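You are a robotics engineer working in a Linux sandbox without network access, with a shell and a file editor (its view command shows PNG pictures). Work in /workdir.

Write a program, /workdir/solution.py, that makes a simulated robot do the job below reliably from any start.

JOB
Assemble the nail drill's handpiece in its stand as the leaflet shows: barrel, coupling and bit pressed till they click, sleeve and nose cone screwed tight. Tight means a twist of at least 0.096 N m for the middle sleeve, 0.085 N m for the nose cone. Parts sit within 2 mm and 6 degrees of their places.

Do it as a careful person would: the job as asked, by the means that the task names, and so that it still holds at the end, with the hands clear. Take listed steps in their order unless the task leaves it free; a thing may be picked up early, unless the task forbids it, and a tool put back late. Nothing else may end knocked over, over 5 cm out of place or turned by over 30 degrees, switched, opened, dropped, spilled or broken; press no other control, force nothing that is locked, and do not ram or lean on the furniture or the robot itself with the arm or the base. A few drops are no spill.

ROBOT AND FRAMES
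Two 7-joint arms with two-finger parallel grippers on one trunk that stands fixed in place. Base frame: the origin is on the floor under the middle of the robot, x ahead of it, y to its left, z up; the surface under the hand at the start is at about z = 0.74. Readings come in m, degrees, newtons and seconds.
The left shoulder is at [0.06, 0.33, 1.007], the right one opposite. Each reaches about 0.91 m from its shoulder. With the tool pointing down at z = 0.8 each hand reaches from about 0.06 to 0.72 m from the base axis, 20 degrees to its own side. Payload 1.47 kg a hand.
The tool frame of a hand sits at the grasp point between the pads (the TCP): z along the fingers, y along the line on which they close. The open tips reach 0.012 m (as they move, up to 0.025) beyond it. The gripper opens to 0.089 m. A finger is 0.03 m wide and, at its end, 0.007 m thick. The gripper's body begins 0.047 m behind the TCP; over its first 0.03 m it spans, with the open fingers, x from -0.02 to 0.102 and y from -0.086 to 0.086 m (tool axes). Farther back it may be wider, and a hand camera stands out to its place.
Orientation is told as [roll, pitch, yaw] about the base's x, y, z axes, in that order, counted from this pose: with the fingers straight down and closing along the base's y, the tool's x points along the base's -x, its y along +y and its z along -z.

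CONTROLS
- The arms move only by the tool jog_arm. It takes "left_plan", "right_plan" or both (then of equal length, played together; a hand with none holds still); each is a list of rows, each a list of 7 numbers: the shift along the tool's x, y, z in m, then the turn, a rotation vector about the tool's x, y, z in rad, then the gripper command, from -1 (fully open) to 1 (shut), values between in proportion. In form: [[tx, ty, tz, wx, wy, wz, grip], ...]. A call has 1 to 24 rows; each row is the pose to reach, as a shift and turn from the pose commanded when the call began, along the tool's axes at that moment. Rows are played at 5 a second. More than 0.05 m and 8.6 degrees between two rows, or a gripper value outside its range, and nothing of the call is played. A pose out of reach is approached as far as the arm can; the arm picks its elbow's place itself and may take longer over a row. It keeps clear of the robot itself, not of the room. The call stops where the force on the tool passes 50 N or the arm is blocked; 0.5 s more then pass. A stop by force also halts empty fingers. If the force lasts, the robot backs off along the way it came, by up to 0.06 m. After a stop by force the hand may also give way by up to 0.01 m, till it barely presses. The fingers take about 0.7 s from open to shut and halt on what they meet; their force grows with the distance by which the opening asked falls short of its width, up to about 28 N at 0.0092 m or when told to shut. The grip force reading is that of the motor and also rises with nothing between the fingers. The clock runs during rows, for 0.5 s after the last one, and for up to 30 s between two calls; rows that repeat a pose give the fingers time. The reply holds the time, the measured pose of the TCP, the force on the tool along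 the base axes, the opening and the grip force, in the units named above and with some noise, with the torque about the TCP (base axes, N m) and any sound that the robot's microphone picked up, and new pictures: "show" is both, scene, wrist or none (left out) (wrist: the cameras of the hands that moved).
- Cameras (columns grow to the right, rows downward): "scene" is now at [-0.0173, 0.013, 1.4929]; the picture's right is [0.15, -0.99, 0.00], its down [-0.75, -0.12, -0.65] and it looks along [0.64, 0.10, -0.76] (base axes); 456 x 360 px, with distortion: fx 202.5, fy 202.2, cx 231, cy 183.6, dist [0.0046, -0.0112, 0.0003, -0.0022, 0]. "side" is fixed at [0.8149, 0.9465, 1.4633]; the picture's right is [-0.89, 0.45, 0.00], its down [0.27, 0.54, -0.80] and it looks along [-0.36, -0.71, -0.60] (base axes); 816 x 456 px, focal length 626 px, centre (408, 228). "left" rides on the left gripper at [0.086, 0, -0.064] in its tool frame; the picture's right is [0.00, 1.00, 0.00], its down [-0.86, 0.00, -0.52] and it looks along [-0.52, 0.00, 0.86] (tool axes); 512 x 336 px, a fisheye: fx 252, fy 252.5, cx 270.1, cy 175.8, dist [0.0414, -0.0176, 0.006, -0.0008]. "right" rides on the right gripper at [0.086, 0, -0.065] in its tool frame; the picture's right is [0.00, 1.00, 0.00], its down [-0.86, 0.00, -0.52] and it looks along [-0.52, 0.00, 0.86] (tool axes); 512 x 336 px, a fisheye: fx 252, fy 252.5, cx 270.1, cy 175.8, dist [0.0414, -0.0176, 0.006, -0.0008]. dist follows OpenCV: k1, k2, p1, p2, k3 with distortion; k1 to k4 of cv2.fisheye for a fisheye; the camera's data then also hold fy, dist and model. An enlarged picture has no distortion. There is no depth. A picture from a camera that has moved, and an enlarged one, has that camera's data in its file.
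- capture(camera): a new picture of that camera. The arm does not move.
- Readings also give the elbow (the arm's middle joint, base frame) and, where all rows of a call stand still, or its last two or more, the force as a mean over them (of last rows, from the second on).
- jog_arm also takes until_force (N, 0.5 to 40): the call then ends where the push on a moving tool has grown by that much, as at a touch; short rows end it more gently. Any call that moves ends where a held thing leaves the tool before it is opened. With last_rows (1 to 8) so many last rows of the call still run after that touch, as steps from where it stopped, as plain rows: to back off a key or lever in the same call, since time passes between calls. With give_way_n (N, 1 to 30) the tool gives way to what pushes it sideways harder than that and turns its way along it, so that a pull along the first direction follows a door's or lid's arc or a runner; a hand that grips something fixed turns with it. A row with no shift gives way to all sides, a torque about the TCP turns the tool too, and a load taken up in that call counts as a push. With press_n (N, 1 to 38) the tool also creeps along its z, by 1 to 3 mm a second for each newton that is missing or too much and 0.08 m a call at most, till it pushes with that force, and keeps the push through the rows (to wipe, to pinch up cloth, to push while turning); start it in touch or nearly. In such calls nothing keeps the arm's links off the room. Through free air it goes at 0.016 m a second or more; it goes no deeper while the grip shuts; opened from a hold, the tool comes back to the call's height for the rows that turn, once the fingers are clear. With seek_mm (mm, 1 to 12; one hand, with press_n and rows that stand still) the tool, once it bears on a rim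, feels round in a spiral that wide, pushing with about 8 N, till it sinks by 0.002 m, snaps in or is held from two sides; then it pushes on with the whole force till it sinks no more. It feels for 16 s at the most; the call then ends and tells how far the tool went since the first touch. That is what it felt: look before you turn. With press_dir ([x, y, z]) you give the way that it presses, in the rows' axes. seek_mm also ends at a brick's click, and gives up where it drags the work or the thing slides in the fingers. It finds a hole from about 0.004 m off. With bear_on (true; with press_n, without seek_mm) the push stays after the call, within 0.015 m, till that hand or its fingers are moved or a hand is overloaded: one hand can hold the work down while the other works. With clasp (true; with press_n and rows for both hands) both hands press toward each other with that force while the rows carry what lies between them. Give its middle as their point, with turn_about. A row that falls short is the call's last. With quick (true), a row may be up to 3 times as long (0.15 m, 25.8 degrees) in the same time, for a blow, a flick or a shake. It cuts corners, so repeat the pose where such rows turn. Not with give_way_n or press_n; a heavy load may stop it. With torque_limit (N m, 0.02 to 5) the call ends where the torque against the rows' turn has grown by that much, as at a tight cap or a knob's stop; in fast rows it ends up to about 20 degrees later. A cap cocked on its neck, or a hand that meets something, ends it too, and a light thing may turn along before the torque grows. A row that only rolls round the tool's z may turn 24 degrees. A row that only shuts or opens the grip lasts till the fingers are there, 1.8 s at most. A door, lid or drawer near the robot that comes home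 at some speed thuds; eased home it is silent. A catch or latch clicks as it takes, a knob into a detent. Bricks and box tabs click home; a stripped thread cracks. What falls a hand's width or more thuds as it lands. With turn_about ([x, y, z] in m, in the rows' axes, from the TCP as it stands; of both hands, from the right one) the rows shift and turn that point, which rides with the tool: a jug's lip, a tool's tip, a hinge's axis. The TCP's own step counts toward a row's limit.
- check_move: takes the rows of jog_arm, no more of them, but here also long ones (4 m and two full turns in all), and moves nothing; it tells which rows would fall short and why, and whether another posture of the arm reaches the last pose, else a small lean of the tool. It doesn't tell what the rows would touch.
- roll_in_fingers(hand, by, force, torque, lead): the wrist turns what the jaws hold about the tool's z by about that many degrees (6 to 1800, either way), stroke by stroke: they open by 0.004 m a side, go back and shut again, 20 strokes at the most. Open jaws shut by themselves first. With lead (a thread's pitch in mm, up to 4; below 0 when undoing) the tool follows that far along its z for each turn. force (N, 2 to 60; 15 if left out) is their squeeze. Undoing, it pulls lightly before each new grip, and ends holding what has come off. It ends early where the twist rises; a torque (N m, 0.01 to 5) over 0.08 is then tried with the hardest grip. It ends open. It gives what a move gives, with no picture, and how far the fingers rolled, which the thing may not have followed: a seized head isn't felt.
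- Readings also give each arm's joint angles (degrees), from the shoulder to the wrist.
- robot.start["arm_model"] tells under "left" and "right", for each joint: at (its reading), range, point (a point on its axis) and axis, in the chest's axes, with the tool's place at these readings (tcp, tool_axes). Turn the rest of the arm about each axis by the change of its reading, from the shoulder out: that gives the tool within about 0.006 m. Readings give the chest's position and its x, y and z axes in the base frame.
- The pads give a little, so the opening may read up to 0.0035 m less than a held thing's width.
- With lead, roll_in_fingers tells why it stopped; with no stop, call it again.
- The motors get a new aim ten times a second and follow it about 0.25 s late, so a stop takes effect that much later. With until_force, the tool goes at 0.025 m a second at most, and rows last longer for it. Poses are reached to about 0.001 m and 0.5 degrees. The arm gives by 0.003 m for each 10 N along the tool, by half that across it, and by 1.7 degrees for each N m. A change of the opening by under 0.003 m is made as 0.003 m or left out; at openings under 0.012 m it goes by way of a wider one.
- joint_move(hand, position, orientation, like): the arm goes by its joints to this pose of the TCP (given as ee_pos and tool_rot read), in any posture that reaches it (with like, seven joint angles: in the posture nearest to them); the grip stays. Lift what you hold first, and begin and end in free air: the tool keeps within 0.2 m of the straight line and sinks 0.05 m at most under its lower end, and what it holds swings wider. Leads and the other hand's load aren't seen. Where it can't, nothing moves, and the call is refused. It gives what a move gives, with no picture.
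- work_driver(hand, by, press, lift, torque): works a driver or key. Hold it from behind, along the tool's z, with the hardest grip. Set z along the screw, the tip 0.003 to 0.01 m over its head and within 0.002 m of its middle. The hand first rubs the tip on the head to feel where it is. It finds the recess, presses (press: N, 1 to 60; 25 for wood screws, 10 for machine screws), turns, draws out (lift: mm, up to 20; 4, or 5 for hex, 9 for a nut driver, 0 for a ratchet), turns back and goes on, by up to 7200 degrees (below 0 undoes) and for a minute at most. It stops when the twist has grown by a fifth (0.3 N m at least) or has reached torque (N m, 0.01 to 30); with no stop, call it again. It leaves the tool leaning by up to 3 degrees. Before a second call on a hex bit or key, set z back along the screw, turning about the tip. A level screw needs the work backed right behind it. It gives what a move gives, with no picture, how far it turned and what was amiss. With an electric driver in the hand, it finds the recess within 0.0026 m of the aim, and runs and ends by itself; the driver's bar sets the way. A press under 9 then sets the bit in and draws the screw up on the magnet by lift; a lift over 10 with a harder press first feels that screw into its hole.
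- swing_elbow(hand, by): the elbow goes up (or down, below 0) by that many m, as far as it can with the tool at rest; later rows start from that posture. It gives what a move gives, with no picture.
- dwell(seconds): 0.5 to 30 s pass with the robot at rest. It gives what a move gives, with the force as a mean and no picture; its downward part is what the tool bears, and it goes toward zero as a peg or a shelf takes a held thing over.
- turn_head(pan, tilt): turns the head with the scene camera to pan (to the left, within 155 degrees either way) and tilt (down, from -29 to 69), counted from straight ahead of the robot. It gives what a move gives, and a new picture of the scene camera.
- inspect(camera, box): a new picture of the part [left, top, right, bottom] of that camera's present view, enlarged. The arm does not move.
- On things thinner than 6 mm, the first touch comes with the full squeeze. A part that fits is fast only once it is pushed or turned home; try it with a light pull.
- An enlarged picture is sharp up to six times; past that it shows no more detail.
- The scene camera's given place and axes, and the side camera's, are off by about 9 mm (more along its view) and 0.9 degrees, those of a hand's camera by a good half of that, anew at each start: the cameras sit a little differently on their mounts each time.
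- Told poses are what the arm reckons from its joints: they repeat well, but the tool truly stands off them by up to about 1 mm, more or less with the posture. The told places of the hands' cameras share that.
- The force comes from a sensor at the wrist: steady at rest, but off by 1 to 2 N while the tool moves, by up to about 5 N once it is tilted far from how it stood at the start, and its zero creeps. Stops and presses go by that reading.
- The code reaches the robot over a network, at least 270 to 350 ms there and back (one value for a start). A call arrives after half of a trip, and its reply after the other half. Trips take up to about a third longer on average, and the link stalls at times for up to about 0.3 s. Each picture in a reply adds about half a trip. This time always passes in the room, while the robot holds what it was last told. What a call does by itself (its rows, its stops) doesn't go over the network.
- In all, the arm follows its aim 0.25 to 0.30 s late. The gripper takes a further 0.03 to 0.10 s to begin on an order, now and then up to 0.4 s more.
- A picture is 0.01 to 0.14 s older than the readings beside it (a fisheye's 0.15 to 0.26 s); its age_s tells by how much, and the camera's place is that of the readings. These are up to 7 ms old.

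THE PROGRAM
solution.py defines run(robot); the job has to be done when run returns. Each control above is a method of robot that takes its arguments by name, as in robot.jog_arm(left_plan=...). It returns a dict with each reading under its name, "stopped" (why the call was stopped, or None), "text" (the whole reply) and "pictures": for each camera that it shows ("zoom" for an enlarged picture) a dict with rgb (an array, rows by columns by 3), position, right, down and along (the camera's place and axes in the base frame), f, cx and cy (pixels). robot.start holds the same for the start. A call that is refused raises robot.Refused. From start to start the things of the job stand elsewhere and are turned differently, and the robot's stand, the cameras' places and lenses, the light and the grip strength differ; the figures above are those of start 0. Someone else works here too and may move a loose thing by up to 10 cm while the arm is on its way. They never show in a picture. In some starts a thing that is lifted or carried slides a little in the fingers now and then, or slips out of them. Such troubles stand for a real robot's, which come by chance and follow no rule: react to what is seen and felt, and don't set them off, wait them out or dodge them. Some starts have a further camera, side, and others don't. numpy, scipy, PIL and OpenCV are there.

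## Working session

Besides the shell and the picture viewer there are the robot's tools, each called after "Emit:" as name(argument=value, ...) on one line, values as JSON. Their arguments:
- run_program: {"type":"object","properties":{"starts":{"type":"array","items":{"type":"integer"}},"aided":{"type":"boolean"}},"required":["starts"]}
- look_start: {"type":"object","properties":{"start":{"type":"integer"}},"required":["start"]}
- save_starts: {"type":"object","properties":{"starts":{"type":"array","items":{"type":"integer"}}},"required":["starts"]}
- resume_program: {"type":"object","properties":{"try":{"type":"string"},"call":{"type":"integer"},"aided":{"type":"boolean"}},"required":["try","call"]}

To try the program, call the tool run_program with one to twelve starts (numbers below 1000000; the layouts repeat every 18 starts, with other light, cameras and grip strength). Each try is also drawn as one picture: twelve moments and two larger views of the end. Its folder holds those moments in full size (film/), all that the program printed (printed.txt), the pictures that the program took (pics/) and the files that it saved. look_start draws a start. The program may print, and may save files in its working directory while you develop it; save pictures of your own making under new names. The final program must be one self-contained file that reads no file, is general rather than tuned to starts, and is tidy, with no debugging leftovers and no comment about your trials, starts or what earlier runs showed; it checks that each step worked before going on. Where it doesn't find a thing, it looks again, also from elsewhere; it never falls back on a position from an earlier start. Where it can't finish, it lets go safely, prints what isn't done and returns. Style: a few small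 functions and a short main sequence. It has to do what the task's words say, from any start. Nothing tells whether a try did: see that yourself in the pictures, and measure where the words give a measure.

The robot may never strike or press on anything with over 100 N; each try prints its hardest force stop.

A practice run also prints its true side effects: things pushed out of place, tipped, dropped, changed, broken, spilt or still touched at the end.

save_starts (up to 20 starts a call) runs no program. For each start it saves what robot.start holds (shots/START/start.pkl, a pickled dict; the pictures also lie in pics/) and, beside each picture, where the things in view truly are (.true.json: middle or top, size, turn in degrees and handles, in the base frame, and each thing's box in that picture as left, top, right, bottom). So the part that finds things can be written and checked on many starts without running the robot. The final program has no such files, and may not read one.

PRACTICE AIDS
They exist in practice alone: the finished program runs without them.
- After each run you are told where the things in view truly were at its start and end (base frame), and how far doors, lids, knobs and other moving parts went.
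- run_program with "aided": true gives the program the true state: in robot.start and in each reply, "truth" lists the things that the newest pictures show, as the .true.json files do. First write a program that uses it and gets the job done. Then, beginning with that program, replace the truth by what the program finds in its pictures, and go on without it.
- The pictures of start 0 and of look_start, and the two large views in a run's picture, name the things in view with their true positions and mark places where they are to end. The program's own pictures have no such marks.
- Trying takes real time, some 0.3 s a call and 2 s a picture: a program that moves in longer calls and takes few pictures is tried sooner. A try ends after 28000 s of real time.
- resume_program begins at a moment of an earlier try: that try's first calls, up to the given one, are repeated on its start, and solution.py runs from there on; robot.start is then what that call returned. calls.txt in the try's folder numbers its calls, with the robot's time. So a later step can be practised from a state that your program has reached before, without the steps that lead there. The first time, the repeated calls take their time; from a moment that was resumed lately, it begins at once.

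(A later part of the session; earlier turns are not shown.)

Emit:
run_program(starts=[132,133,134,135,136,137,138,139,140,141,142,143], aided=false)

```text
start 132: the program ran to its end; ended at 1616 s after 671 calls; force stops 1, the hardest at 50 N; side effects: none; picture: runs/043_start132/film.png
truly, at the start (base frame, m): handpiece stand middle [0.602, 0.1, 0.772], turned -90.0 degrees; drill motor middle [0.685, 0.341, 0.783], turned -26.0 degrees; ball bearing middle [0.642, 0.0, 0.76], turned -90.0 degrees; chuck spindle middle [0.642, -0.065, 0.777], turned -90.0 degrees; lock ring middle [0.509, 0.005, 0.758], turned -91.0 degrees; handpiece barrel middle [0.597, 0.369, 0.762], turned 13.0 degrees; shaft coupling middle [0.715, 0.08, 0.746], turned 26.0 degrees; middle sleeve middle [0.716, 0.167, 0.754], turned 14.0 degrees; nose cone middle [0.726, -0.145, 0.751], turned -40.0 degrees; carbide barrel bit middle [0.556, -0.1, 0.769], turned -90.0 degrees; handpiece lesson board middle [0.592, 0.1, 0.755], turned -90.0 degrees; pink t-shirt middle [0.699, -0.317, 0.784], its own corners (two of the hem, then the upper outer ends) [[0.605, -0.325, 0.743], [0.709, -0.299, 0.742], [0.618, -0.446, 0.752], [0.63, -0.258, 0.741]], the middle of its top edge [0.809, -0.349, 0.745], 12% lying open
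truly, at the end (base frame, m): handpiece stand middle [0.602, 0.1, 0.772], turned -90.0 degrees; drill motor middle [0.602, 0.1, 0.813], turned -59.0 degrees; ball bearing middle [0.601, 0.101, 0.886], turned -98.0 degrees; chuck spindle middle [0.601, 0.101, 0.88], turned -92.0 degrees; lock ring middle [0.601, 0.1, 0.868], turned -86.0 degrees; handpiece barrel middle [0.602, 0.1, 0.797], turned 127.0 degrees; shaft coupling middle [0.601, 0.1, 0.848], turned 91.0 degrees; middle sleeve middle [0.601, 0.1, 0.852], turned 65.0 degrees; nose cone middle [0.601, 0.1, 0.892], turned 140.0 degrees; carbide barrel bit middle [0.601, 0.101, 0.915], turned -74.0 degrees; pink t-shirt middle [0.699, -0.317, 0.784], its own corners (two of the hem, then the upper outer ends) [[0.605, -0.325, 0.743], [0.709, -0.299, 0.742], [0.618, -0.446, 0.752], [0.63, -0.258, 0.741]], the middle of its top edge [0.809, -0.349, 0.745], 12% lying open
The handpiece is assembled.

start 133: the program ran to its end; ended at 1752 s after 716 calls; force stops 0; side effects: none; picture: runs/043_start133/film.png
truly, at the start (base frame, m): handpiece stand middle [0.602, 0.05, 0.772], turned -90.0 degrees; drill motor middle [0.542, 0.307, 0.783], turned 3.0 degrees; ball bearing middle [0.642, -0.05, 0.76], turned -90.0 degrees; chuck spindle middle [0.642, -0.115, 0.777], turned -90.0 degrees; lock ring middle [0.535, -0.12, 0.758], turned 6.0 degrees; handpiece barrel middle [0.658, 0.351, 0.753], turned 13.0 degrees; shaft coupling middle [0.707, 0.149, 0.746], turned -95.0 degrees; middle sleeve middle [0.618, 0.241, 0.763], turned -86.0 degrees; nose cone middle [0.577, 0.19, 0.763], turned -147.0 degrees; carbide barrel bit middle [0.556, -0.15, 0.769], turned -90.0 degrees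; handpiece lesson board middle [0.592, 0.05, 0.755], turned -90.0 degrees
truly, at the end (base frame, m): handpiece stand middle [0.602, 0.05, 0.772], turned -90.0 degrees; drill motor middle [0.602, 0.05, 0.813], turned -30.0 degrees; ball bearing middle [0.602, 0.05, 0.886], turned -75.0 degrees; chuck spindle middle [0.601, 0.05, 0.88], turned -69.0 degrees; lock ring middle [0.602, 0.05, 0.868], turned -14.0 degrees; handpiece barrel middle [0.602, 0.05, 0.797], turned 126.0 degrees; shaft coupling middle [0.602, 0.05, 0.848], turned 87.0 degrees; middle sleeve middle [0.602, 0.05, 0.852], turned 166.0 degrees; nose cone middle [0.602, 0.05, 0.892], turned -71.0 degrees; carbide barrel bit middle [0.601, 0.05, 0.915], turned -69.0 degrees; pink t-shirt middle [0.699, -0.367, 0.784], its own corners (two of the hem, then the upper outer ends) [[0.605, -0.375, 0.743], [0.709, -0.349, 0.742], [0.618, -0.496, 0.752], [0.63, -0.308, 0.741]], the middle of its top edge [0.809, -0.399, 0.745], 12% lying open
Trouble: a part slipped out of the fingers.
The handpiece is assembled.

start 134: the program ran to its end; ended at 1623 s after 675 calls; force stops 1, the hardest at 50 N; side effects: none; picture: runs/043_start134/film.png
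truly, at the start (base frame, m): handpiece stand middle [0.652, 0.05, 0.772], turned -90.0 degrees; drill motor middle [0.769, 0.372, 0.774], turned -132.0 degrees; ball bearing middle [0.692, -0.05, 0.76], turned -90.0 degrees; chuck spindle middle [0.692, -0.115, 0.777], turned -90.0 degrees; lock ring middle [0.591, -0.098, 0.758], turned 143.0 degrees; handpiece barrel middle [0.637, 0.328, 0.762], turned -111.0 degrees; shaft coupling middle [0.649, -0.055, 0.755], turned -65.0 degrees; middle sleeve middle [0.649, 0.17, 0.763], turned -39.0 degrees; nose cone middle [0.608, -0.043, 0.763], turned 113.0 degrees; carbide barrel bit middle [0.606, -0.15, 0.769], turned -90.0 degrees; handpiece lesson board middle [0.642, 0.05, 0.755], turned -90.0 degrees
truly, at the end (base frame, m): handpiece stand middle [0.652, 0.05, 0.772], turned -90.0 degrees; drill motor middle [0.652, 0.051, 0.814], turned 177.0 degrees; ball bearing middle [0.653, 0.05, 0.886], turned -64.0 degrees; chuck spindle middle [0.652, 0.05, 0.88], turned -37.0 degrees; lock ring middle [0.653, 0.051, 0.868], turned 98.0 degrees; handpiece barrel middle [0.652, 0.05, 0.797], turned 86.0 degrees; shaft coupling middle [0.653, 0.051, 0.848], turned 85.0 degrees; middle sleeve middle [0.653, 0.05, 0.852], turned -157.0 degrees; nose cone middle [0.653, 0.05, 0.892], turned 115.0 degrees; carbide barrel bit middle [0.652, 0.051, 0.914], turned -70.0 degrees
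Trouble: the coupling is upside down.
The handpiece is assembled.

start 135: the program ran to its end; ended at 1600 s after 676 calls; force stops 0; side effects: none; picture: runs/043_start135/film.png
truly, at the start (base frame, m): handpiece stand middle [0.608, 0.002, 0.772], turned -89.0 degrees; drill motor middle [0.613, 0.349, 0.774], turned -151.0 degrees; ball bearing middle [0.649, -0.098, 0.76], turned -89.0 degrees; chuck spindle middle [0.649, -0.163, 0.777], turned -89.0 degrees; lock ring middle [0.52, -0.095, 0.758], turned -14.0 degrees; handpiece barrel middle [0.54, 0.2, 0.762], turned 96.0 degrees; shaft coupling middle [0.622, 0.139, 0.755], turned -138.0 degrees; middle sleeve middle [0.683, 0.168, 0.763], turned -79.0 degrees; nose cone middle [0.533, -0.178, 0.763], turned -166.0 degrees; carbide barrel bit middle [0.564, -0.199, 0.769], turned -89.0 degrees; handpiece lesson board middle [0.598, 0.002, 0.755], turned -89.0 degrees
truly, at the end (base frame, m): handpiece stand middle [0.608, 0.002, 0.772], turned -89.0 degrees; drill motor middle [0.608, 0.002, 0.813], turned -179.0 degrees; ball bearing middle [0.608, 0.002, 0.886], turned -33.0 degrees; chuck spindle middle [0.607, 0.002, 0.879], turned -46.0 degrees; lock ring middle [0.608, 0.003, 0.868], turned -13.0 degrees; handpiece barrel middle [0.608, 0.002, 0.797], turned -122.0 degrees; shaft coupling middle [0.608, 0.002, 0.848], turned 94.0 degrees; middle sleeve middle [0.608, 0.002, 0.852], turned -119.0 degrees; nose cone middle [0.608, 0.002, 0.892], turned -146.0 degrees; carbide barrel bit middle [0.608, 0.002, 0.914], turned -171.0 degrees; pink t-shirt middle [0.699, -0.417, 0.784], its own corners (two of the hem, then the upper outer ends) [[0.605, -0.425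, 0.743], [0.709, -0.399, 0.742], [0.618, -0.546, 0.752], [0.63, -0.358, 0.741]], the middle of its top edge [0.809, -0.449, 0.745], 12% lying open
Trouble: the fingers missed the bit.
The handpiece is assembled.

start 136: the program ran to its end; ended at 2256 s after 804 calls; force stops 0; side effects: drill barrel on the floor; picture: runs/043_start136/film.png
truly, at the start (base frame, m): handpiece stand middle [0.602, 0.0, 0.772], turned -90.0 degrees; drill motor middle [0.603, 0.226, 0.783], turned 144.0 degrees; ball bearing middle [0.642, -0.1, 0.76], turned -90.0 degrees; chuck spindle middle [0.642, -0.165, 0.777], turned -90.0 degrees; lock ring middle [0.687, -0.237, 0.758], turned -131.0 degrees; handpiece barrel middle [0.705, 0.356, 0.753], turned -100.0 degrees; shaft coupling middle [0.706, 0.204, 0.746], turned -74.0 degrees; middle sleeve middle [0.611, 0.136, 0.763], turned -103.0 degrees; nose cone middle [0.66, -0.31, 0.752], turned -3.0 degrees; carbide barrel bit middle [0.556, -0.2, 0.769], turned -90.0 degrees; handpiece lesson board middle [0.592, 0.0, 0.755], turned -90.0 degrees; pink t-shirt middle [0.699, -0.417, 0.784], its own corners (two of the hem, then the upper outer ends) [[0.605, -0.425, 0.743], [0.709, -0.399, 0.742], [0.618, -0.546, 0.752], [0.63, -0.358, 0.741]], the middle of its top edge [0.809, -0.449, 0.745], 12% lying open
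truly, at the end (base frame, m): handpiece stand middle [0.602, 0.0, 0.772], turned -90.0 degrees; drill motor middle [0.542, 0.245, 0.758], turned 118.0 degrees; ball bearing middle [0.642, -0.1, 0.76], turned -90.0 degrees; chuck spindle middle [0.642, -0.165, 0.777], turned -90.0 degrees; lock ring middle [0.687, -0.237, 0.758], turned -131.0 degrees; handpiece barrel middle [0.26, 0.747, 0.03], turned -89.0 degrees; shaft coupling middle [0.706, 0.204, 0.746], turned -74.0 degrees; middle sleeve middle [0.611, 0.136, 0.763], turned -103.0 degrees; nose cone middle [0.66, -0.31, 0.752], turned -3.0 degrees; carbide barrel bit middle [0.556, -0.2, 0.769], turned -90.0 degrees; pink t-shirt middle [0.699, -0.417, 0.784], its own corners (two of the hem, then the upper outer ends) [[0.605, -0.425, 0.743], [0.709, -0.399, 0.742], [0.618, -0.546, 0.752], [0.63, -0.358, 0.741]], the middle of its top edge [0.809, -0.449, 0.745], 12% lying open
truly, parts that move: red desk lamp lower arm turns from -35 (shut) to 35 (open) degrees: 0 at the start, 0 to 0 on the way, 0 at the end; red desk lamp swivel turns from -150 (shut) to 150 (open) degrees: -0 at the start, -0 to -0 on the way, -0 at the end
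Trouble: a part slipped out of the fingers.
Trouble: the barrel was not found.
Not fitted: barrel, motor, coupling, middle sleeve, bearing, spindle, lock ring, nose cone, bit

start 137: the program ran to its end; ended at 1583 s after 673 calls; force stops 0; side effects: none; picture: runs/043_start137/film.png
truly, at the start (base frame, m): handpiece stand middle [0.634, -0.057, 0.772], turned -115.0 degrees; drill motor middle [0.596, 0.269, 0.774], turned 41.0 degrees; ball bearing middle [0.642, -0.15, 0.76], turned -90.0 degrees; chuck spindle middle [0.642, -0.215, 0.777], turned -90.0 degrees; lock ring middle [0.634, -0.317, 0.758], turned 20.0 degrees; handpiece barrel middle [0.764, 0.16, 0.753], turned 141.0 degrees; shaft coupling middle [0.71, 0.076, 0.746], turned -142.0 degrees; middle sleeve middle [0.597, 0.101, 0.763], turned 162.0 degrees; nose cone middle [0.528, -0.234, 0.763], turned 95.0 degrees; carbide barrel bit middle [0.556, -0.25, 0.769], turned -90.0 degrees; pink t-shirt middle [0.699, -0.467, 0.784], its own corners (two of the hem, then the upper outer ends) [[0.605, -0.475, 0.743], [0.709, -0.449, 0.742], [0.618, -0.596, 0.752], [0.63, -0.408, 0.741]], the middle of its top edge [0.809, -0.499, 0.745], 12% lying open; handpiece lesson board middle [0.592, -0.05, 0.755], turned -90.0 degrees
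truly, at the end (base frame, m): handpiece stand middle [0.634, -0.057, 0.772], turned -115.0 degrees; drill motor middle [0.634, -0.057, 0.813], turned 25.0 degrees; ball bearing middle [0.635, -0.057, 0.886], turned -37.0 degrees; chuck spindle middle [0.634, -0.057, 0.88], turned -80.0 degrees; lock ring middle [0.635, -0.057, 0.868], turned -14.0 degrees; handpiece barrel middle [0.634, -0.057, 0.797], turned -43.0 degrees; shaft coupling middle [0.634, -0.057, 0.848], turned 94.0 degrees; middle sleeve middle [0.634, -0.057, 0.852], turned 129.0 degrees; nose cone middle [0.635, -0.057, 0.892], turned -14.0 degrees; carbide barrel bit middle [0.634, -0.057, 0.914], turned 162.0 degrees; pink t-shirt middle [0.699, -0.467, 0.784], its own corners (two of the hem, then the upper outer ends) [[0.605, -0.475, 0.743], [0.709, -0.449, 0.742], [0.618, -0.596, 0.752], [0.63, -0.408, 0.741]], the middle of its top edge [0.809, -0.499, 0.745], 12% lying open
Trouble: the bearing sits askew.
The handpiece is assembled.

start 138: the program ran to its end; ended at 1448 s after 601 calls; force stops 0; side effects: none; picture: runs/043_start138/film.png
truly, at the start (base frame, m): handpiece stand middle [0.684, -0.054, 0.772], turned -165.0 degrees; drill motor middle [0.789, 0.231, 0.774], turned 155.0 degrees; ball bearing middle [0.692, -0.15, 0.76], turned -90.0 degrees; chuck spindle middle [0.692, -0.215, 0.777], turned -90.0 degrees; lock ring middle [0.612, -0.159, 0.758], turned 58.0 degrees; handpiece barrel middle [0.587, 0.156, 0.762], turned 79.0 degrees; shaft coupling middle [0.667, 0.149, 0.755], turned -108.0 degrees; middle sleeve middle [0.767, 0.091, 0.754], turned 2.0 degrees; nose cone middle [0.529, -0.196, 0.754], turned -28.0 degrees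; carbide barrel bit middle [0.606, -0.25, 0.769], turned -90.0 degrees; handpiece lesson board middle [0.642, -0.05, 0.755], turned -90.0 degrees
truly, at the end (base frame, m): handpiece stand middle [0.684, -0.054, 0.772], turned -165.0 degrees; drill motor middle [0.684, -0.054, 0.813], turned 123.0 degrees; ball bearing middle [0.683, -0.054, 0.886], turned -27.0 degrees; chuck spindle middle [0.683, -0.054, 0.88], turned -71.0 degrees; lock ring middle [0.684, -0.054, 0.868], turned 65.0 degrees; handpiece barrel middle [0.684, -0.054, 0.797], turned 155.0 degrees; shaft coupling middle [0.683, -0.054, 0.848], turned 94.0 degrees; middle sleeve middle [0.683, -0.054, 0.852], turned -67.0 degrees; nose cone middle [0.683, -0.054, 0.892], turned -97.0 degrees; carbide barrel bit middle [0.683, -0.054, 0.914], turned 151.0 degrees
The handpiece is assembled.

start 139: the program ran to its end; ended at 1676 s after 691 calls; force stops 0; side effects: none; picture: runs/043_start139/film.png
truly, at the start (base frame, m): handpiece stand middle [0.691, 0.126, 0.772], turned -162.0 degrees; drill motor middle [0.631, 0.298, 0.783], turned -26.0 degrees; ball bearing middle [0.692, 0.0, 0.76], turned -90.0 degrees; chuck spindle middle [0.692, -0.065, 0.777], turned -90.0 degrees; lock ring middle [0.66, -0.127, 0.758], turned -177.0 degrees; handpiece barrel middle [0.722, 0.491, 0.753], turned 62.0 degrees; shaft coupling middle [0.644, 0.027, 0.755], turned -167.0 degrees; middle sleeve middle [0.739, -0.072, 0.762], turned 59.0 degrees; nose cone middle [0.555, 0.192, 0.763], turned 178.0 degrees; carbide barrel bit middle [0.606, -0.1, 0.769], turned -90.0 degrees; handpiece lesson board middle [0.642, 0.1, 0.755], turned -90.0 degrees
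truly, at the end (base frame, m): handpiece stand middle [0.691, 0.126, 0.772], turned -162.0 degrees; drill motor middle [0.691, 0.126, 0.813], turned -59.0 degrees; ball bearing middle [0.691, 0.126, 0.886], turned 174.0 degrees; chuck spindle middle [0.691, 0.126, 0.88], turned -112.0 degrees; lock ring middle [0.691, 0.126, 0.868], turned 179.0 degrees; handpiece barrel middle [0.691, 0.126, 0.797], turned 174.0 degrees; shaft coupling middle [0.691, 0.126, 0.848], turned 134.0 degrees; middle sleeve middle [0.691, 0.126, 0.852], turned 130.0 degrees; nose cone middle [0.691, 0.126, 0.892], turned -49.0 degrees; carbide barrel bit middle [0.69, 0.126, 0.915], turned -108.0 degrees
Trouble: a part slipped out of the fingers.
Trouble: a part slipped out of the fingers.
The handpiece is assembled.

start 140: the program ran to its end; ended at 2116 s after 832 calls; force stops 0; side effects: none; picture: runs/043_start140/film.png
truly, at the start (base frame, m): handpiece stand middle [0.61, 0.105, 0.772], turned -108.0 degrees; drill motor middle [0.589, 0.45, 0.774], turned 92.0 degrees; ball bearing middle [0.642, 0.0, 0.76], turned -90.0 degrees; chuck spindle middle [0.642, -0.065, 0.777], turned -90.0 degrees; lock ring middle [0.621, -0.189, 0.754], turned 39.0 degrees; handpiece barrel middle [0.555, 0.373, 0.762], turned 72.0 degrees; shaft coupling middle [0.707, 0.156, 0.746], turned -46.0 degrees; middle sleeve middle [0.671, 0.22, 0.763], turned 177.0 degrees; nose cone middle [0.515, -0.042, 0.763], turned 28.0 degrees; carbide barrel bit middle [0.556, -0.1, 0.769], turned -90.0 degrees; handpiece lesson board middle [0.592, 0.1, 0.755], turned -90.0 degrees; pink t-shirt middle [0.699, -0.317, 0.784], its own corners (two of the hem, then the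 upper outer ends) [[0.605, -0.325, 0.743], [0.709, -0.299, 0.742], [0.618, -0.446, 0.752], [0.63, -0.258, 0.741]], the middle of its top edge [0.809, -0.349, 0.745], 12% lying open
truly, at the end (base frame, m): handpiece stand middle [0.61, 0.105, 0.772], turned -108.0 degrees; drill motor middle [0.61, 0.105, 0.814], turned 37.0 degrees; ball bearing middle [0.642, 0.0, 0.76], turned -90.0 degrees; chuck spindle middle [0.642, -0.065, 0.777], turned -90.0 degrees; lock ring middle [0.621, -0.189, 0.754], turned 40.0 degrees; handpiece barrel middle [0.61, 0.105, 0.797], turned 103.0 degrees; shaft coupling middle [0.707, 0.156, 0.746], turned -46.0 degrees; middle sleeve middle [0.671, 0.219, 0.763], turned 177.0 degrees; nose cone middle [0.515, -0.042, 0.763], turned 28.0 degrees; carbide barrel bit middle [0.556, -0.1, 0.769], turned -90.0 degrees; pink t-shirt middle [0.699, -0.317, 0.784], its own corners (two of the hem, then the upper outer ends) [[0.605, -0.325, 0.743], [0.709, -0.299, 0.742], [0.618, -0.446, 0.752], [0.63, -0.258, 0.741]], the middle of its top edge [0.809, -0.349, 0.745], 12% lying open
Trouble: the motor is not on the stack.
Trouble: the motor was not found.
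Not fitted: motor, coupling, middle sleeve, bearing, spindle, lock ring, nose cone, bit

start 141: the program ran to its end; ended at 1626 s after 647 calls; force stops 0; side effects: none; picture: runs/043_start141/film.png
truly, at the start (base frame, m): handpiece stand middle [0.598, 0.012, 0.772], turned -90.0 degrees; drill motor middle [0.616, 0.284, 0.783], turned -46.0 degrees; ball bearing middle [0.638, -0.087, 0.76], turned -90.0 degrees; chuck spindle middle [0.638, -0.152, 0.777], turned -90.0 degrees; lock ring middle [0.537, -0.088, 0.758], turned 148.0 degrees; handpiece barrel middle [0.735, 0.268, 0.753], turned 176.0 degrees; shaft coupling middle [0.675, -0.011, 0.755], turned -158.0 degrees; middle sleeve middle [0.724, 0.127, 0.754], turned -145.0 degrees; nose cone middle [0.521, 0.178, 0.763], turned -162.0 degrees; carbide barrel bit middle [0.552, -0.188, 0.769], turned -90.0 degrees; pink t-shirt middle [0.699, -0.417, 0.784], its own corners (two of the hem, then the upper outer ends) [[0.605, -0.425, 0.743], [0.709, -0.399, 0.742], [0.618, -0.546, 0.752], [0.63, -0.358, 0.741]], the middle of its top edge [0.809, -0.449, 0.745], 12% lying open; handpiece lesson board middle [0.588, 0.012, 0.755], turned -90.0 degrees; leaflet middle [0.853, -0.021, 0.873], turned -87.0 degrees
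truly, at the end (base frame, m): handpiece stand middle [0.597, 0.012, 0.772], turned -90.0 degrees; drill motor middle [0.597, 0.012, 0.813], turned -121.0 degrees; ball bearing middle [0.597, 0.011, 0.886], turned -89.0 degrees; chuck spindle middle [0.597, 0.011, 0.88], turned -50.0 degrees; lock ring middle [0.597, 0.012, 0.868], turned 101.0 degrees; handpiece barrel middle [0.597, 0.012, 0.797], turned -70.0 degrees; shaft coupling middle [0.597, 0.012, 0.848], turned 58.0 degrees; middle sleeve middle [0.597, 0.012, 0.852], turned -146.0 degrees; nose cone middle [0.597, 0.012, 0.892], turned -58.0 degrees; carbide barrel bit middle [0.596, 0.011, 0.915], turned -66.0 degrees; pink t-shirt middle [0.699, -0.417, 0.784], its own corners (two of the hem, then the upper outer ends) [[0.605, -0.425, 0.743], [0.709, -0.399, 0.742], [0.618, -0.546, 0.752], [0.63, -0.358, 0.741]], the middle of its top edge [0.809, -0.449, 0.745], 12% lying open
Trouble: the bearing is not home.
Trouble: the nose cone is not home.
The handpiece is assembled.

start 142: the program ran to its end; ended at 1498 s after 612 calls; force stops 1, the hardest at 50 N; side effects: none; picture: runs/043_start142/film.png
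truly, at the start (base frame, m): handpiece stand middle [0.602, 0.0, 0.772], turned -90.0 degrees; drill motor middle [0.602, 0.364, 0.774], turned 121.0 degrees; ball bearing middle [0.642, -0.1, 0.76], turned -90.0 degrees; chuck spindle middle [0.642, -0.165, 0.777], turned -90.0 degrees; lock ring middle [0.678, -0.246, 0.758], turned 178.0 degrees; handpiece barrel middle [0.619, 0.268, 0.762], turned -104.0 degrees; shaft coupling middle [0.682, 0.216, 0.755], turned 130.0 degrees; middle sleeve middle [0.707, 0.113, 0.758], turned -33.0 degrees; nose cone middle [0.455, 0.144, 0.751], turned -36.0 degrees; carbide barrel bit middle [0.556, -0.2, 0.769], turned -90.0 degrees; handpiece lesson board middle [0.592, 0.0, 0.755], turned -90.0 degrees; pink t-shirt middle [0.699, -0.417, 0.784], its own corners (two of the hem, then the upper outer ends) [[0.605, -0.425, 0.743], [0.709, -0.399, 0.742], [0.618, -0.546, 0.752], [0.63, -0.358, 0.741]], the middle of its top edge [0.809, -0.449, 0.745], 12% lying open
truly, at the end (base frame, m): handpiece stand middle [0.602, 0.0, 0.772], turned -90.0 degrees; drill motor middle [0.602, 0.001, 0.813], turned 67.0 degrees; ball bearing middle [0.602, 0.0, 0.886], turned -92.0 degrees; chuck spindle middle [0.601, 0.001, 0.88], turned -75.0 degrees; lock ring middle [0.601, 0.0, 0.868], turned -155.0 degrees; handpiece barrel middle [0.602, 0.0, 0.797], turned 101.0 degrees; shaft coupling middle [0.602, 0.001, 0.848], turned 121.0 degrees; middle sleeve middle [0.602, 0.0, 0.852], turned 169.0 degrees; nose cone middle [0.601, 0.0, 0.892], turned 80.0 degrees; carbide barrel bit middle [0.601, 0.001, 0.915], turned 136.0 degrees; pink t-shirt middle [0.699, -0.417, 0.784], its own corners (two of the hem, then the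 upper outer ends) [[0.605, -0.425, 0.743], [0.709, -0.399, 0.742], [0.618, -0.546, 0.752], [0.63, -0.358, 0.741]], the middle of its top edge [0.809, -0.449, 0.745], 12% lying open
The handpiece is assembled.

start 143: the program ran to its end; ended at 1650 s after 656 calls; force stops 1, the hardest at 50 N; side effects: none; picture: runs/043_start143/film.png
truly, at the start (base frame, m): handpiece stand middle [0.671, -0.001, 0.772], turned -90.0 degrees; drill motor middle [0.752, 0.292, 0.774], turned 107.0 degrees; ball bearing middle [0.711, -0.101, 0.76], turned -90.0 degrees; chuck spindle middle [0.711, -0.166, 0.777], turned -90.0 degrees; lock ring middle [0.578, -0.028, 0.758], turned -1.0 degrees; handpiece barrel middle [0.63, 0.242, 0.762], turned -76.0 degrees; shaft coupling middle [0.661, 0.079, 0.755], turned -48.0 degrees; middle sleeve middle [0.674, 0.123, 0.763], turned -88.0 degrees; nose cone middle [0.582, -0.075, 0.763], turned 162.0 degrees; carbide barrel bit middle [0.625, -0.201, 0.769], turned -90.0 degrees
truly, at the end (base frame, m): handpiece stand middle [0.671, -0.001, 0.772], turned -90.0 degrees; drill motor middle [0.672, -0.001, 0.813], turned 63.0 degrees; ball bearing middle [0.672, 0.0, 0.886], turned -101.0 degrees; chuck spindle middle [0.672, 0.0, 0.88], turned -83.0 degrees; lock ring middle [0.671, -0.001, 0.868], turned -8.0 degrees; handpiece barrel middle [0.671, -0.001, 0.797], turned -159.0 degrees; shaft coupling middle [0.672, -0.001, 0.848], turned 91.0 degrees; middle sleeve middle [0.672, -0.001, 0.852], turned 165.0 degrees; nose cone middle [0.672, -0.001, 0.892], turned -164.0 degrees; carbide barrel bit middle [0.672, 0.0, 0.914], turned -47.0 degrees
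Trouble: the fingers missed the lock ring.
The handpiece is assembled.
```

View /workdir/runs/043_start136/film.png

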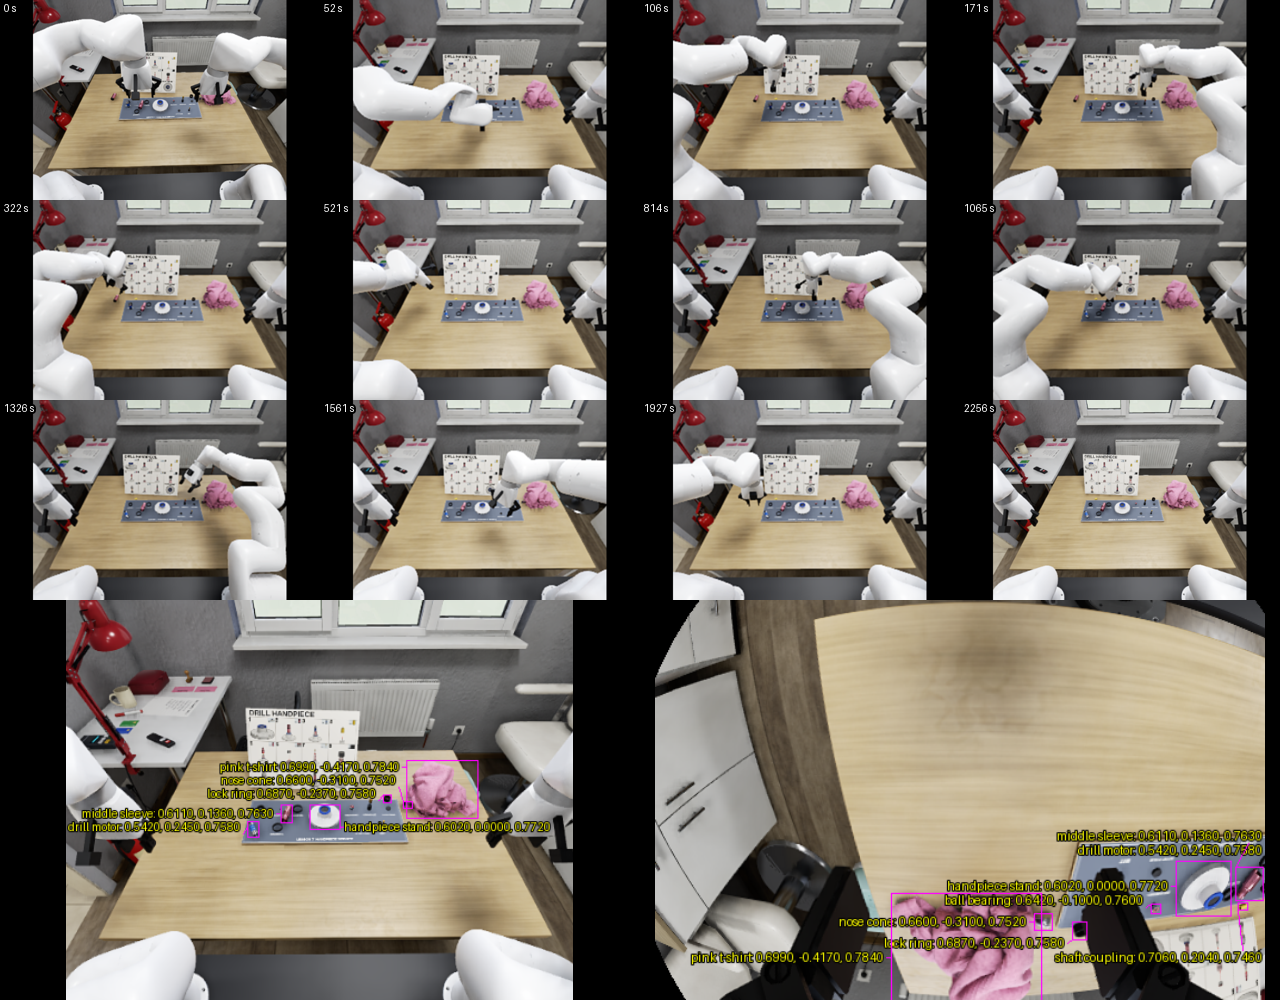

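```bash
cd /workdir; ls runs/043_start136; head -c 6000 runs/043_start136/calls.txt; ls dev; wc -l dev/*.py
```

```text
calls.txt
film
film.png
pics
printed.txt
solution.py
1 3.9 s joint_move
2 7.9 s joint_move
3 11.9 s joint_move
4 15.9 s joint_move
5 17.2 s turn_head
6 17.8 s inspect
7 22.5 s joint_move
8 26.3 s joint_move
9 26.6 s inspect
10 31.2 s joint_move
11 31.5 s inspect
12 36.7 s joint_move
13 37.1 s inspect
14 40.9 s joint_move
15 44.3 s joint_move
16 44.6 s inspect
17 46.4 s jog_arm
18 49.0 s joint_move
19 51.8 s joint_move
20 53.0 s jog_arm
21 53.4 s inspect
22 57.0 s joint_move
23 60.3 s joint_move
24 64.1 s joint_move
25 68.0 s joint_move
26 68.5 s inspect
27 73.1 s joint_move
28 73.5 s inspect
29 78.7 s joint_move
30 79.1 s inspect
31 82.9 s joint_move
32 86.3 s joint_move
33 86.7 s inspect
34 88.4 s jog_arm
35 91.0 s joint_move
36 93.7 s joint_move
37 95.1 s jog_arm
38 95.4 s inspect
39 97.8 s joint_move
40 99.8 s joint_move
41 100.1 s inspect
42 104.3 s joint_move
43 106.5 s joint_move
44 106.9 s inspect
45 110.3 s joint_move
46 112.3 s joint_move
47 112.7 s inspect
48 116.3 s joint_move
49 116.7 s inspect
50 128.9 s joint_move
51 129.2 s inspect
52 133.5 s joint_move
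53 133.9 s inspect
54 137.0 s joint_move
55 137.3 s inspect
56 150.1 s joint_move
57 150.5 s inspect
58 156.1 s joint_move
59 156.4 s inspect
60 159.6 s joint_move
61 159.9 s inspect
62 170.6 s jog_arm
63 173.5 s joint_move
64 174.9 s jog_arm
65 175.3 s inspect
66 179.9 s jog_arm
67 182.8 s joint_move
68 185.5 s joint_move
69 186.0 s inspect
70 190.0 s joint_move
71 193.8 s joint_move
72 196.5 s joint_move
73 198.4 s joint_move
74 198.9 s inspect
75 212.9 s joint_move
76 213.3 s inspect
77 218.8 s joint_move
78 219.2 s inspect
79 222.6 s joint_move
80 222.9 s inspect
81 233.8 s jog_arm
82 236.1 s joint_move
83 237.3 s jog_arm
84 237.7 s inspect
85 242.9 s joint_move
86 243.2 s inspect
87 253.5 s jog_arm
88 255.5 s joint_move
89 256.8 s jog_arm
90 257.1 s inspect
91 261.5 s jog_arm
92 263.4 s joint_move
93 264.7 s jog_arm
94 265.2 s inspect
95 277.3 s joint_move
96 277.7 s inspect
97 282.6 s joint_move
98 282.9 s inspect
99 284.9 s joint_move
100 285.3 s inspect
101 296.3 s jog_arm
102 300.0 s joint_move
103 301.3 s jog_arm
104 301.7 s inspect
105 306.0 s jog_arm
106 308.2 s joint_move
107 308.6 s inspect
108 311.2 s joint_move
109 311.5 s inspect
110 322.4 s jog_arm
111 325.1 s joint_move
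112 326.3 s jog_arm
113 326.7 s inspect
114 332.5 s joint_move
115 332.8 s inspect
116 343.8 s jog_arm
117 346.4 s joint_move
118 347.7 s jog_arm
119 348.0 s inspect
120 352.7 s jog_arm
121 355.4 s joint_move
122 355.8 s inspect
123 358.7 s joint_move
124 361.6 s joint_move
125 364.3 s joint_move
126 364.6 s inspect
127 375.9 s jog_arm
128 377.8 s joint_move
129 379.7 s joint_move
130 381.0 s jog_arm
131 381.4 s inspect
132 385.0 s jog_arm
133 388.4 s joint_move
134 389.5 s jog_arm
135 389.8 s inspect
136 401.3 s joint_move
137 401.7 s inspect
138 410.7 s joint_move
139 413.9 s joint_move
140 416.3 s jog_arm
141 419.1 s joint_move
142 422.0 s joint_move
143 423.3 s jog_arm
144 423.6 s inspect
145 426.4 s jog_arm
146 429.1 s jog_arm
147 430.6 s jog_arm
148 433.3 s jog_arm
149 434.7 s jog_arm
150 436.3 s jog_arm
151 438.4 s joint_move
152 439.9 s jog_arm
153 442.0 s joint_move
154 442.4 s inspect
155 451.8 s joint_move
156 452.1 s inspect
157 454.9 s joint_move
158 455.3 s inspect
159 463.6 s jog_arm
160 466.7 s joint_move
161 468.1 s jog_arm
162 468.5 s inspect
163 472.4 s joint_move
164 474.1 s joint_move
165 474.5 s inspect
166 485.4 s joint_move
167 485.7 s inspect
168 494.5 s jog_arm
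169 498.3 s joint_move
170 499.7 s jog_arm
171 500.0 s inspect
172 503.9 s jog_arm
173 506.3 s joint_move
174 507.4 s jog_arm
175 507.8 s inspect
176 517.7 s joint_move
177 518.1 s inspect
178 521.1 s joint_move
179 521.5 s inspect
180 524.7 s joint_move
181 525.1 s inspect
182 527.9 s joint_move
183 528.4 s inspect
184 533.5 s joint_move
185 537.6 s joint_move
186 542.2 s joint_move
187 542.6 s inspect
188 545.8 s joint_move
189 546.2 s inspect
190 550.3 s joint_move
191 554.0 s joint_move
192 557.2 s joint_move
193 560.0 s joint_move
194 560.4 s inspect
195 569.9 s joint_move
196 570.2 s inspect
197 580.0 s joint_move
198 582.9 s joint_move
199 586.5 s joint_move
200 586.9 s inspect
201 590.4 s joint_move
202 590.8 s inspect
203 593.6 s joint_move
204 596.2 s joint_move
205 598.7 s joint_move
206 599.0 s inspect
207 610.5 s joint_move
208 610.8 s inspect
209 614.2 s joint_move
210 614.6 s inspect
211 624.1 s jog_arm
212 626.7 s joint_move
213 628.1 s jog_arm
214 628.4 s inspect
215 633.4 s joint_move
216 633.9 s inspect
217 643.5 s jog_arm
218 646.2 s joint_move
219 647.7 s jog_arm
220 648.0 s inspect
221 652.3 s joint_move
222 652.6 s inspect
223 662.2 s joint_move
224 662.6 s inspect
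225 673.7 s joint_move
226 674.0 s inspect
227 676.7 s joint_move
228 677.0 s inspect
229 686.7 s jog_arm
230 689.4 s joint_move
231 690.6 s jog_arm
232 691.0 s inspect
233 695.4 s joint_move
234 695.7 s inspect
235 704.0 s joint_move
236 704.5 s inspect
237 713.0 s jog_arm
238 717.3 s joint_move
239 718.7 s jog_arm
240 719.0 s inspect
241 722.5 s jog_arm
242 726.2 s joint_move
243 727.2 s jog_arm
244 727.6 s inspect
245 737.1 s joint_move
246 737.4 s inspect
247 740.0 s joint_move
248 740.3 s inspect
249 743.7 s joint_move
250 744.0 s inspect
251 751.6 s jog_arm
252 753.8 s joint_move
253 756.0 s joint_move
254 757.3 s jog_arm
255 757.6 s inspect
256 761.9 s joint_move
257 763.9 s joint_move
258 764.4 s inspect
259 767.1 s joint_move
260 767.5 s inspect
261 773.5 s joint_move
262 773.9 s inspect
263 777.5 s joint_move
264 777.8 s inspect
265 786.5 s joint_move
266 789.4 s joint_move
267 795.9 s joint_move
268 796.2 s inspect
269 798.6 s joint_move
270 798.9 s inspect
271 806.8 s joint_move
272 807.2 s inspect
273 814.3 s jog_arm
274 818.3 s joint_move
275 819.6 s jog_arm
276 819.9 s inspect
277 823.4 s joint_move
278 825.4 s joint_move
279 827.8 s joint_move
280 830.3 s joint_move
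281 830.7 s inspect
282 833.3 s joint_move
283 835.6 s joint_move
284 837.9 s joint_move
285 840.9 s joint_move
286 841.2 s inspect
287 844.4 s jo10_geom.py
20_arm.py
30_vision.py
40_parts.py
45_scene.py
50_seeing.py
60_grasp.py
70_handling.py
80_assembly.py
base.py
e1.py
e2.py
e3.py
e4.py
e5.py
e6.py
e7.py
e8.py
fake.py
hooks.py
main.py
off.py
s.sh
sheet.py
v.sh
x.py
    99 dev/10_geom.py
   302 dev/20_arm.py
   163 dev/30_vision.py
   152 dev/40_parts.py
   175 dev/45_scene.py
   196 dev/50_seeing.py
   129 dev/60_grasp.py
    99 dev/70_handling.py
   376 dev/80_assembly.py
    62 dev/base.py
    21 dev/e1.py
    29 dev/e2.py
    28 dev/e3.py
    27 dev/e4.py
    48 dev/e5.py
    33 dev/e6.py
    34 dev/e7.py
    13 dev/e8.py
    13 dev/fake.py
   106 dev/hooks.py
     9 dev/main.py
    89 dev/off.py
    11 dev/sheet.py
    70 dev/x.py
  2284 total
```

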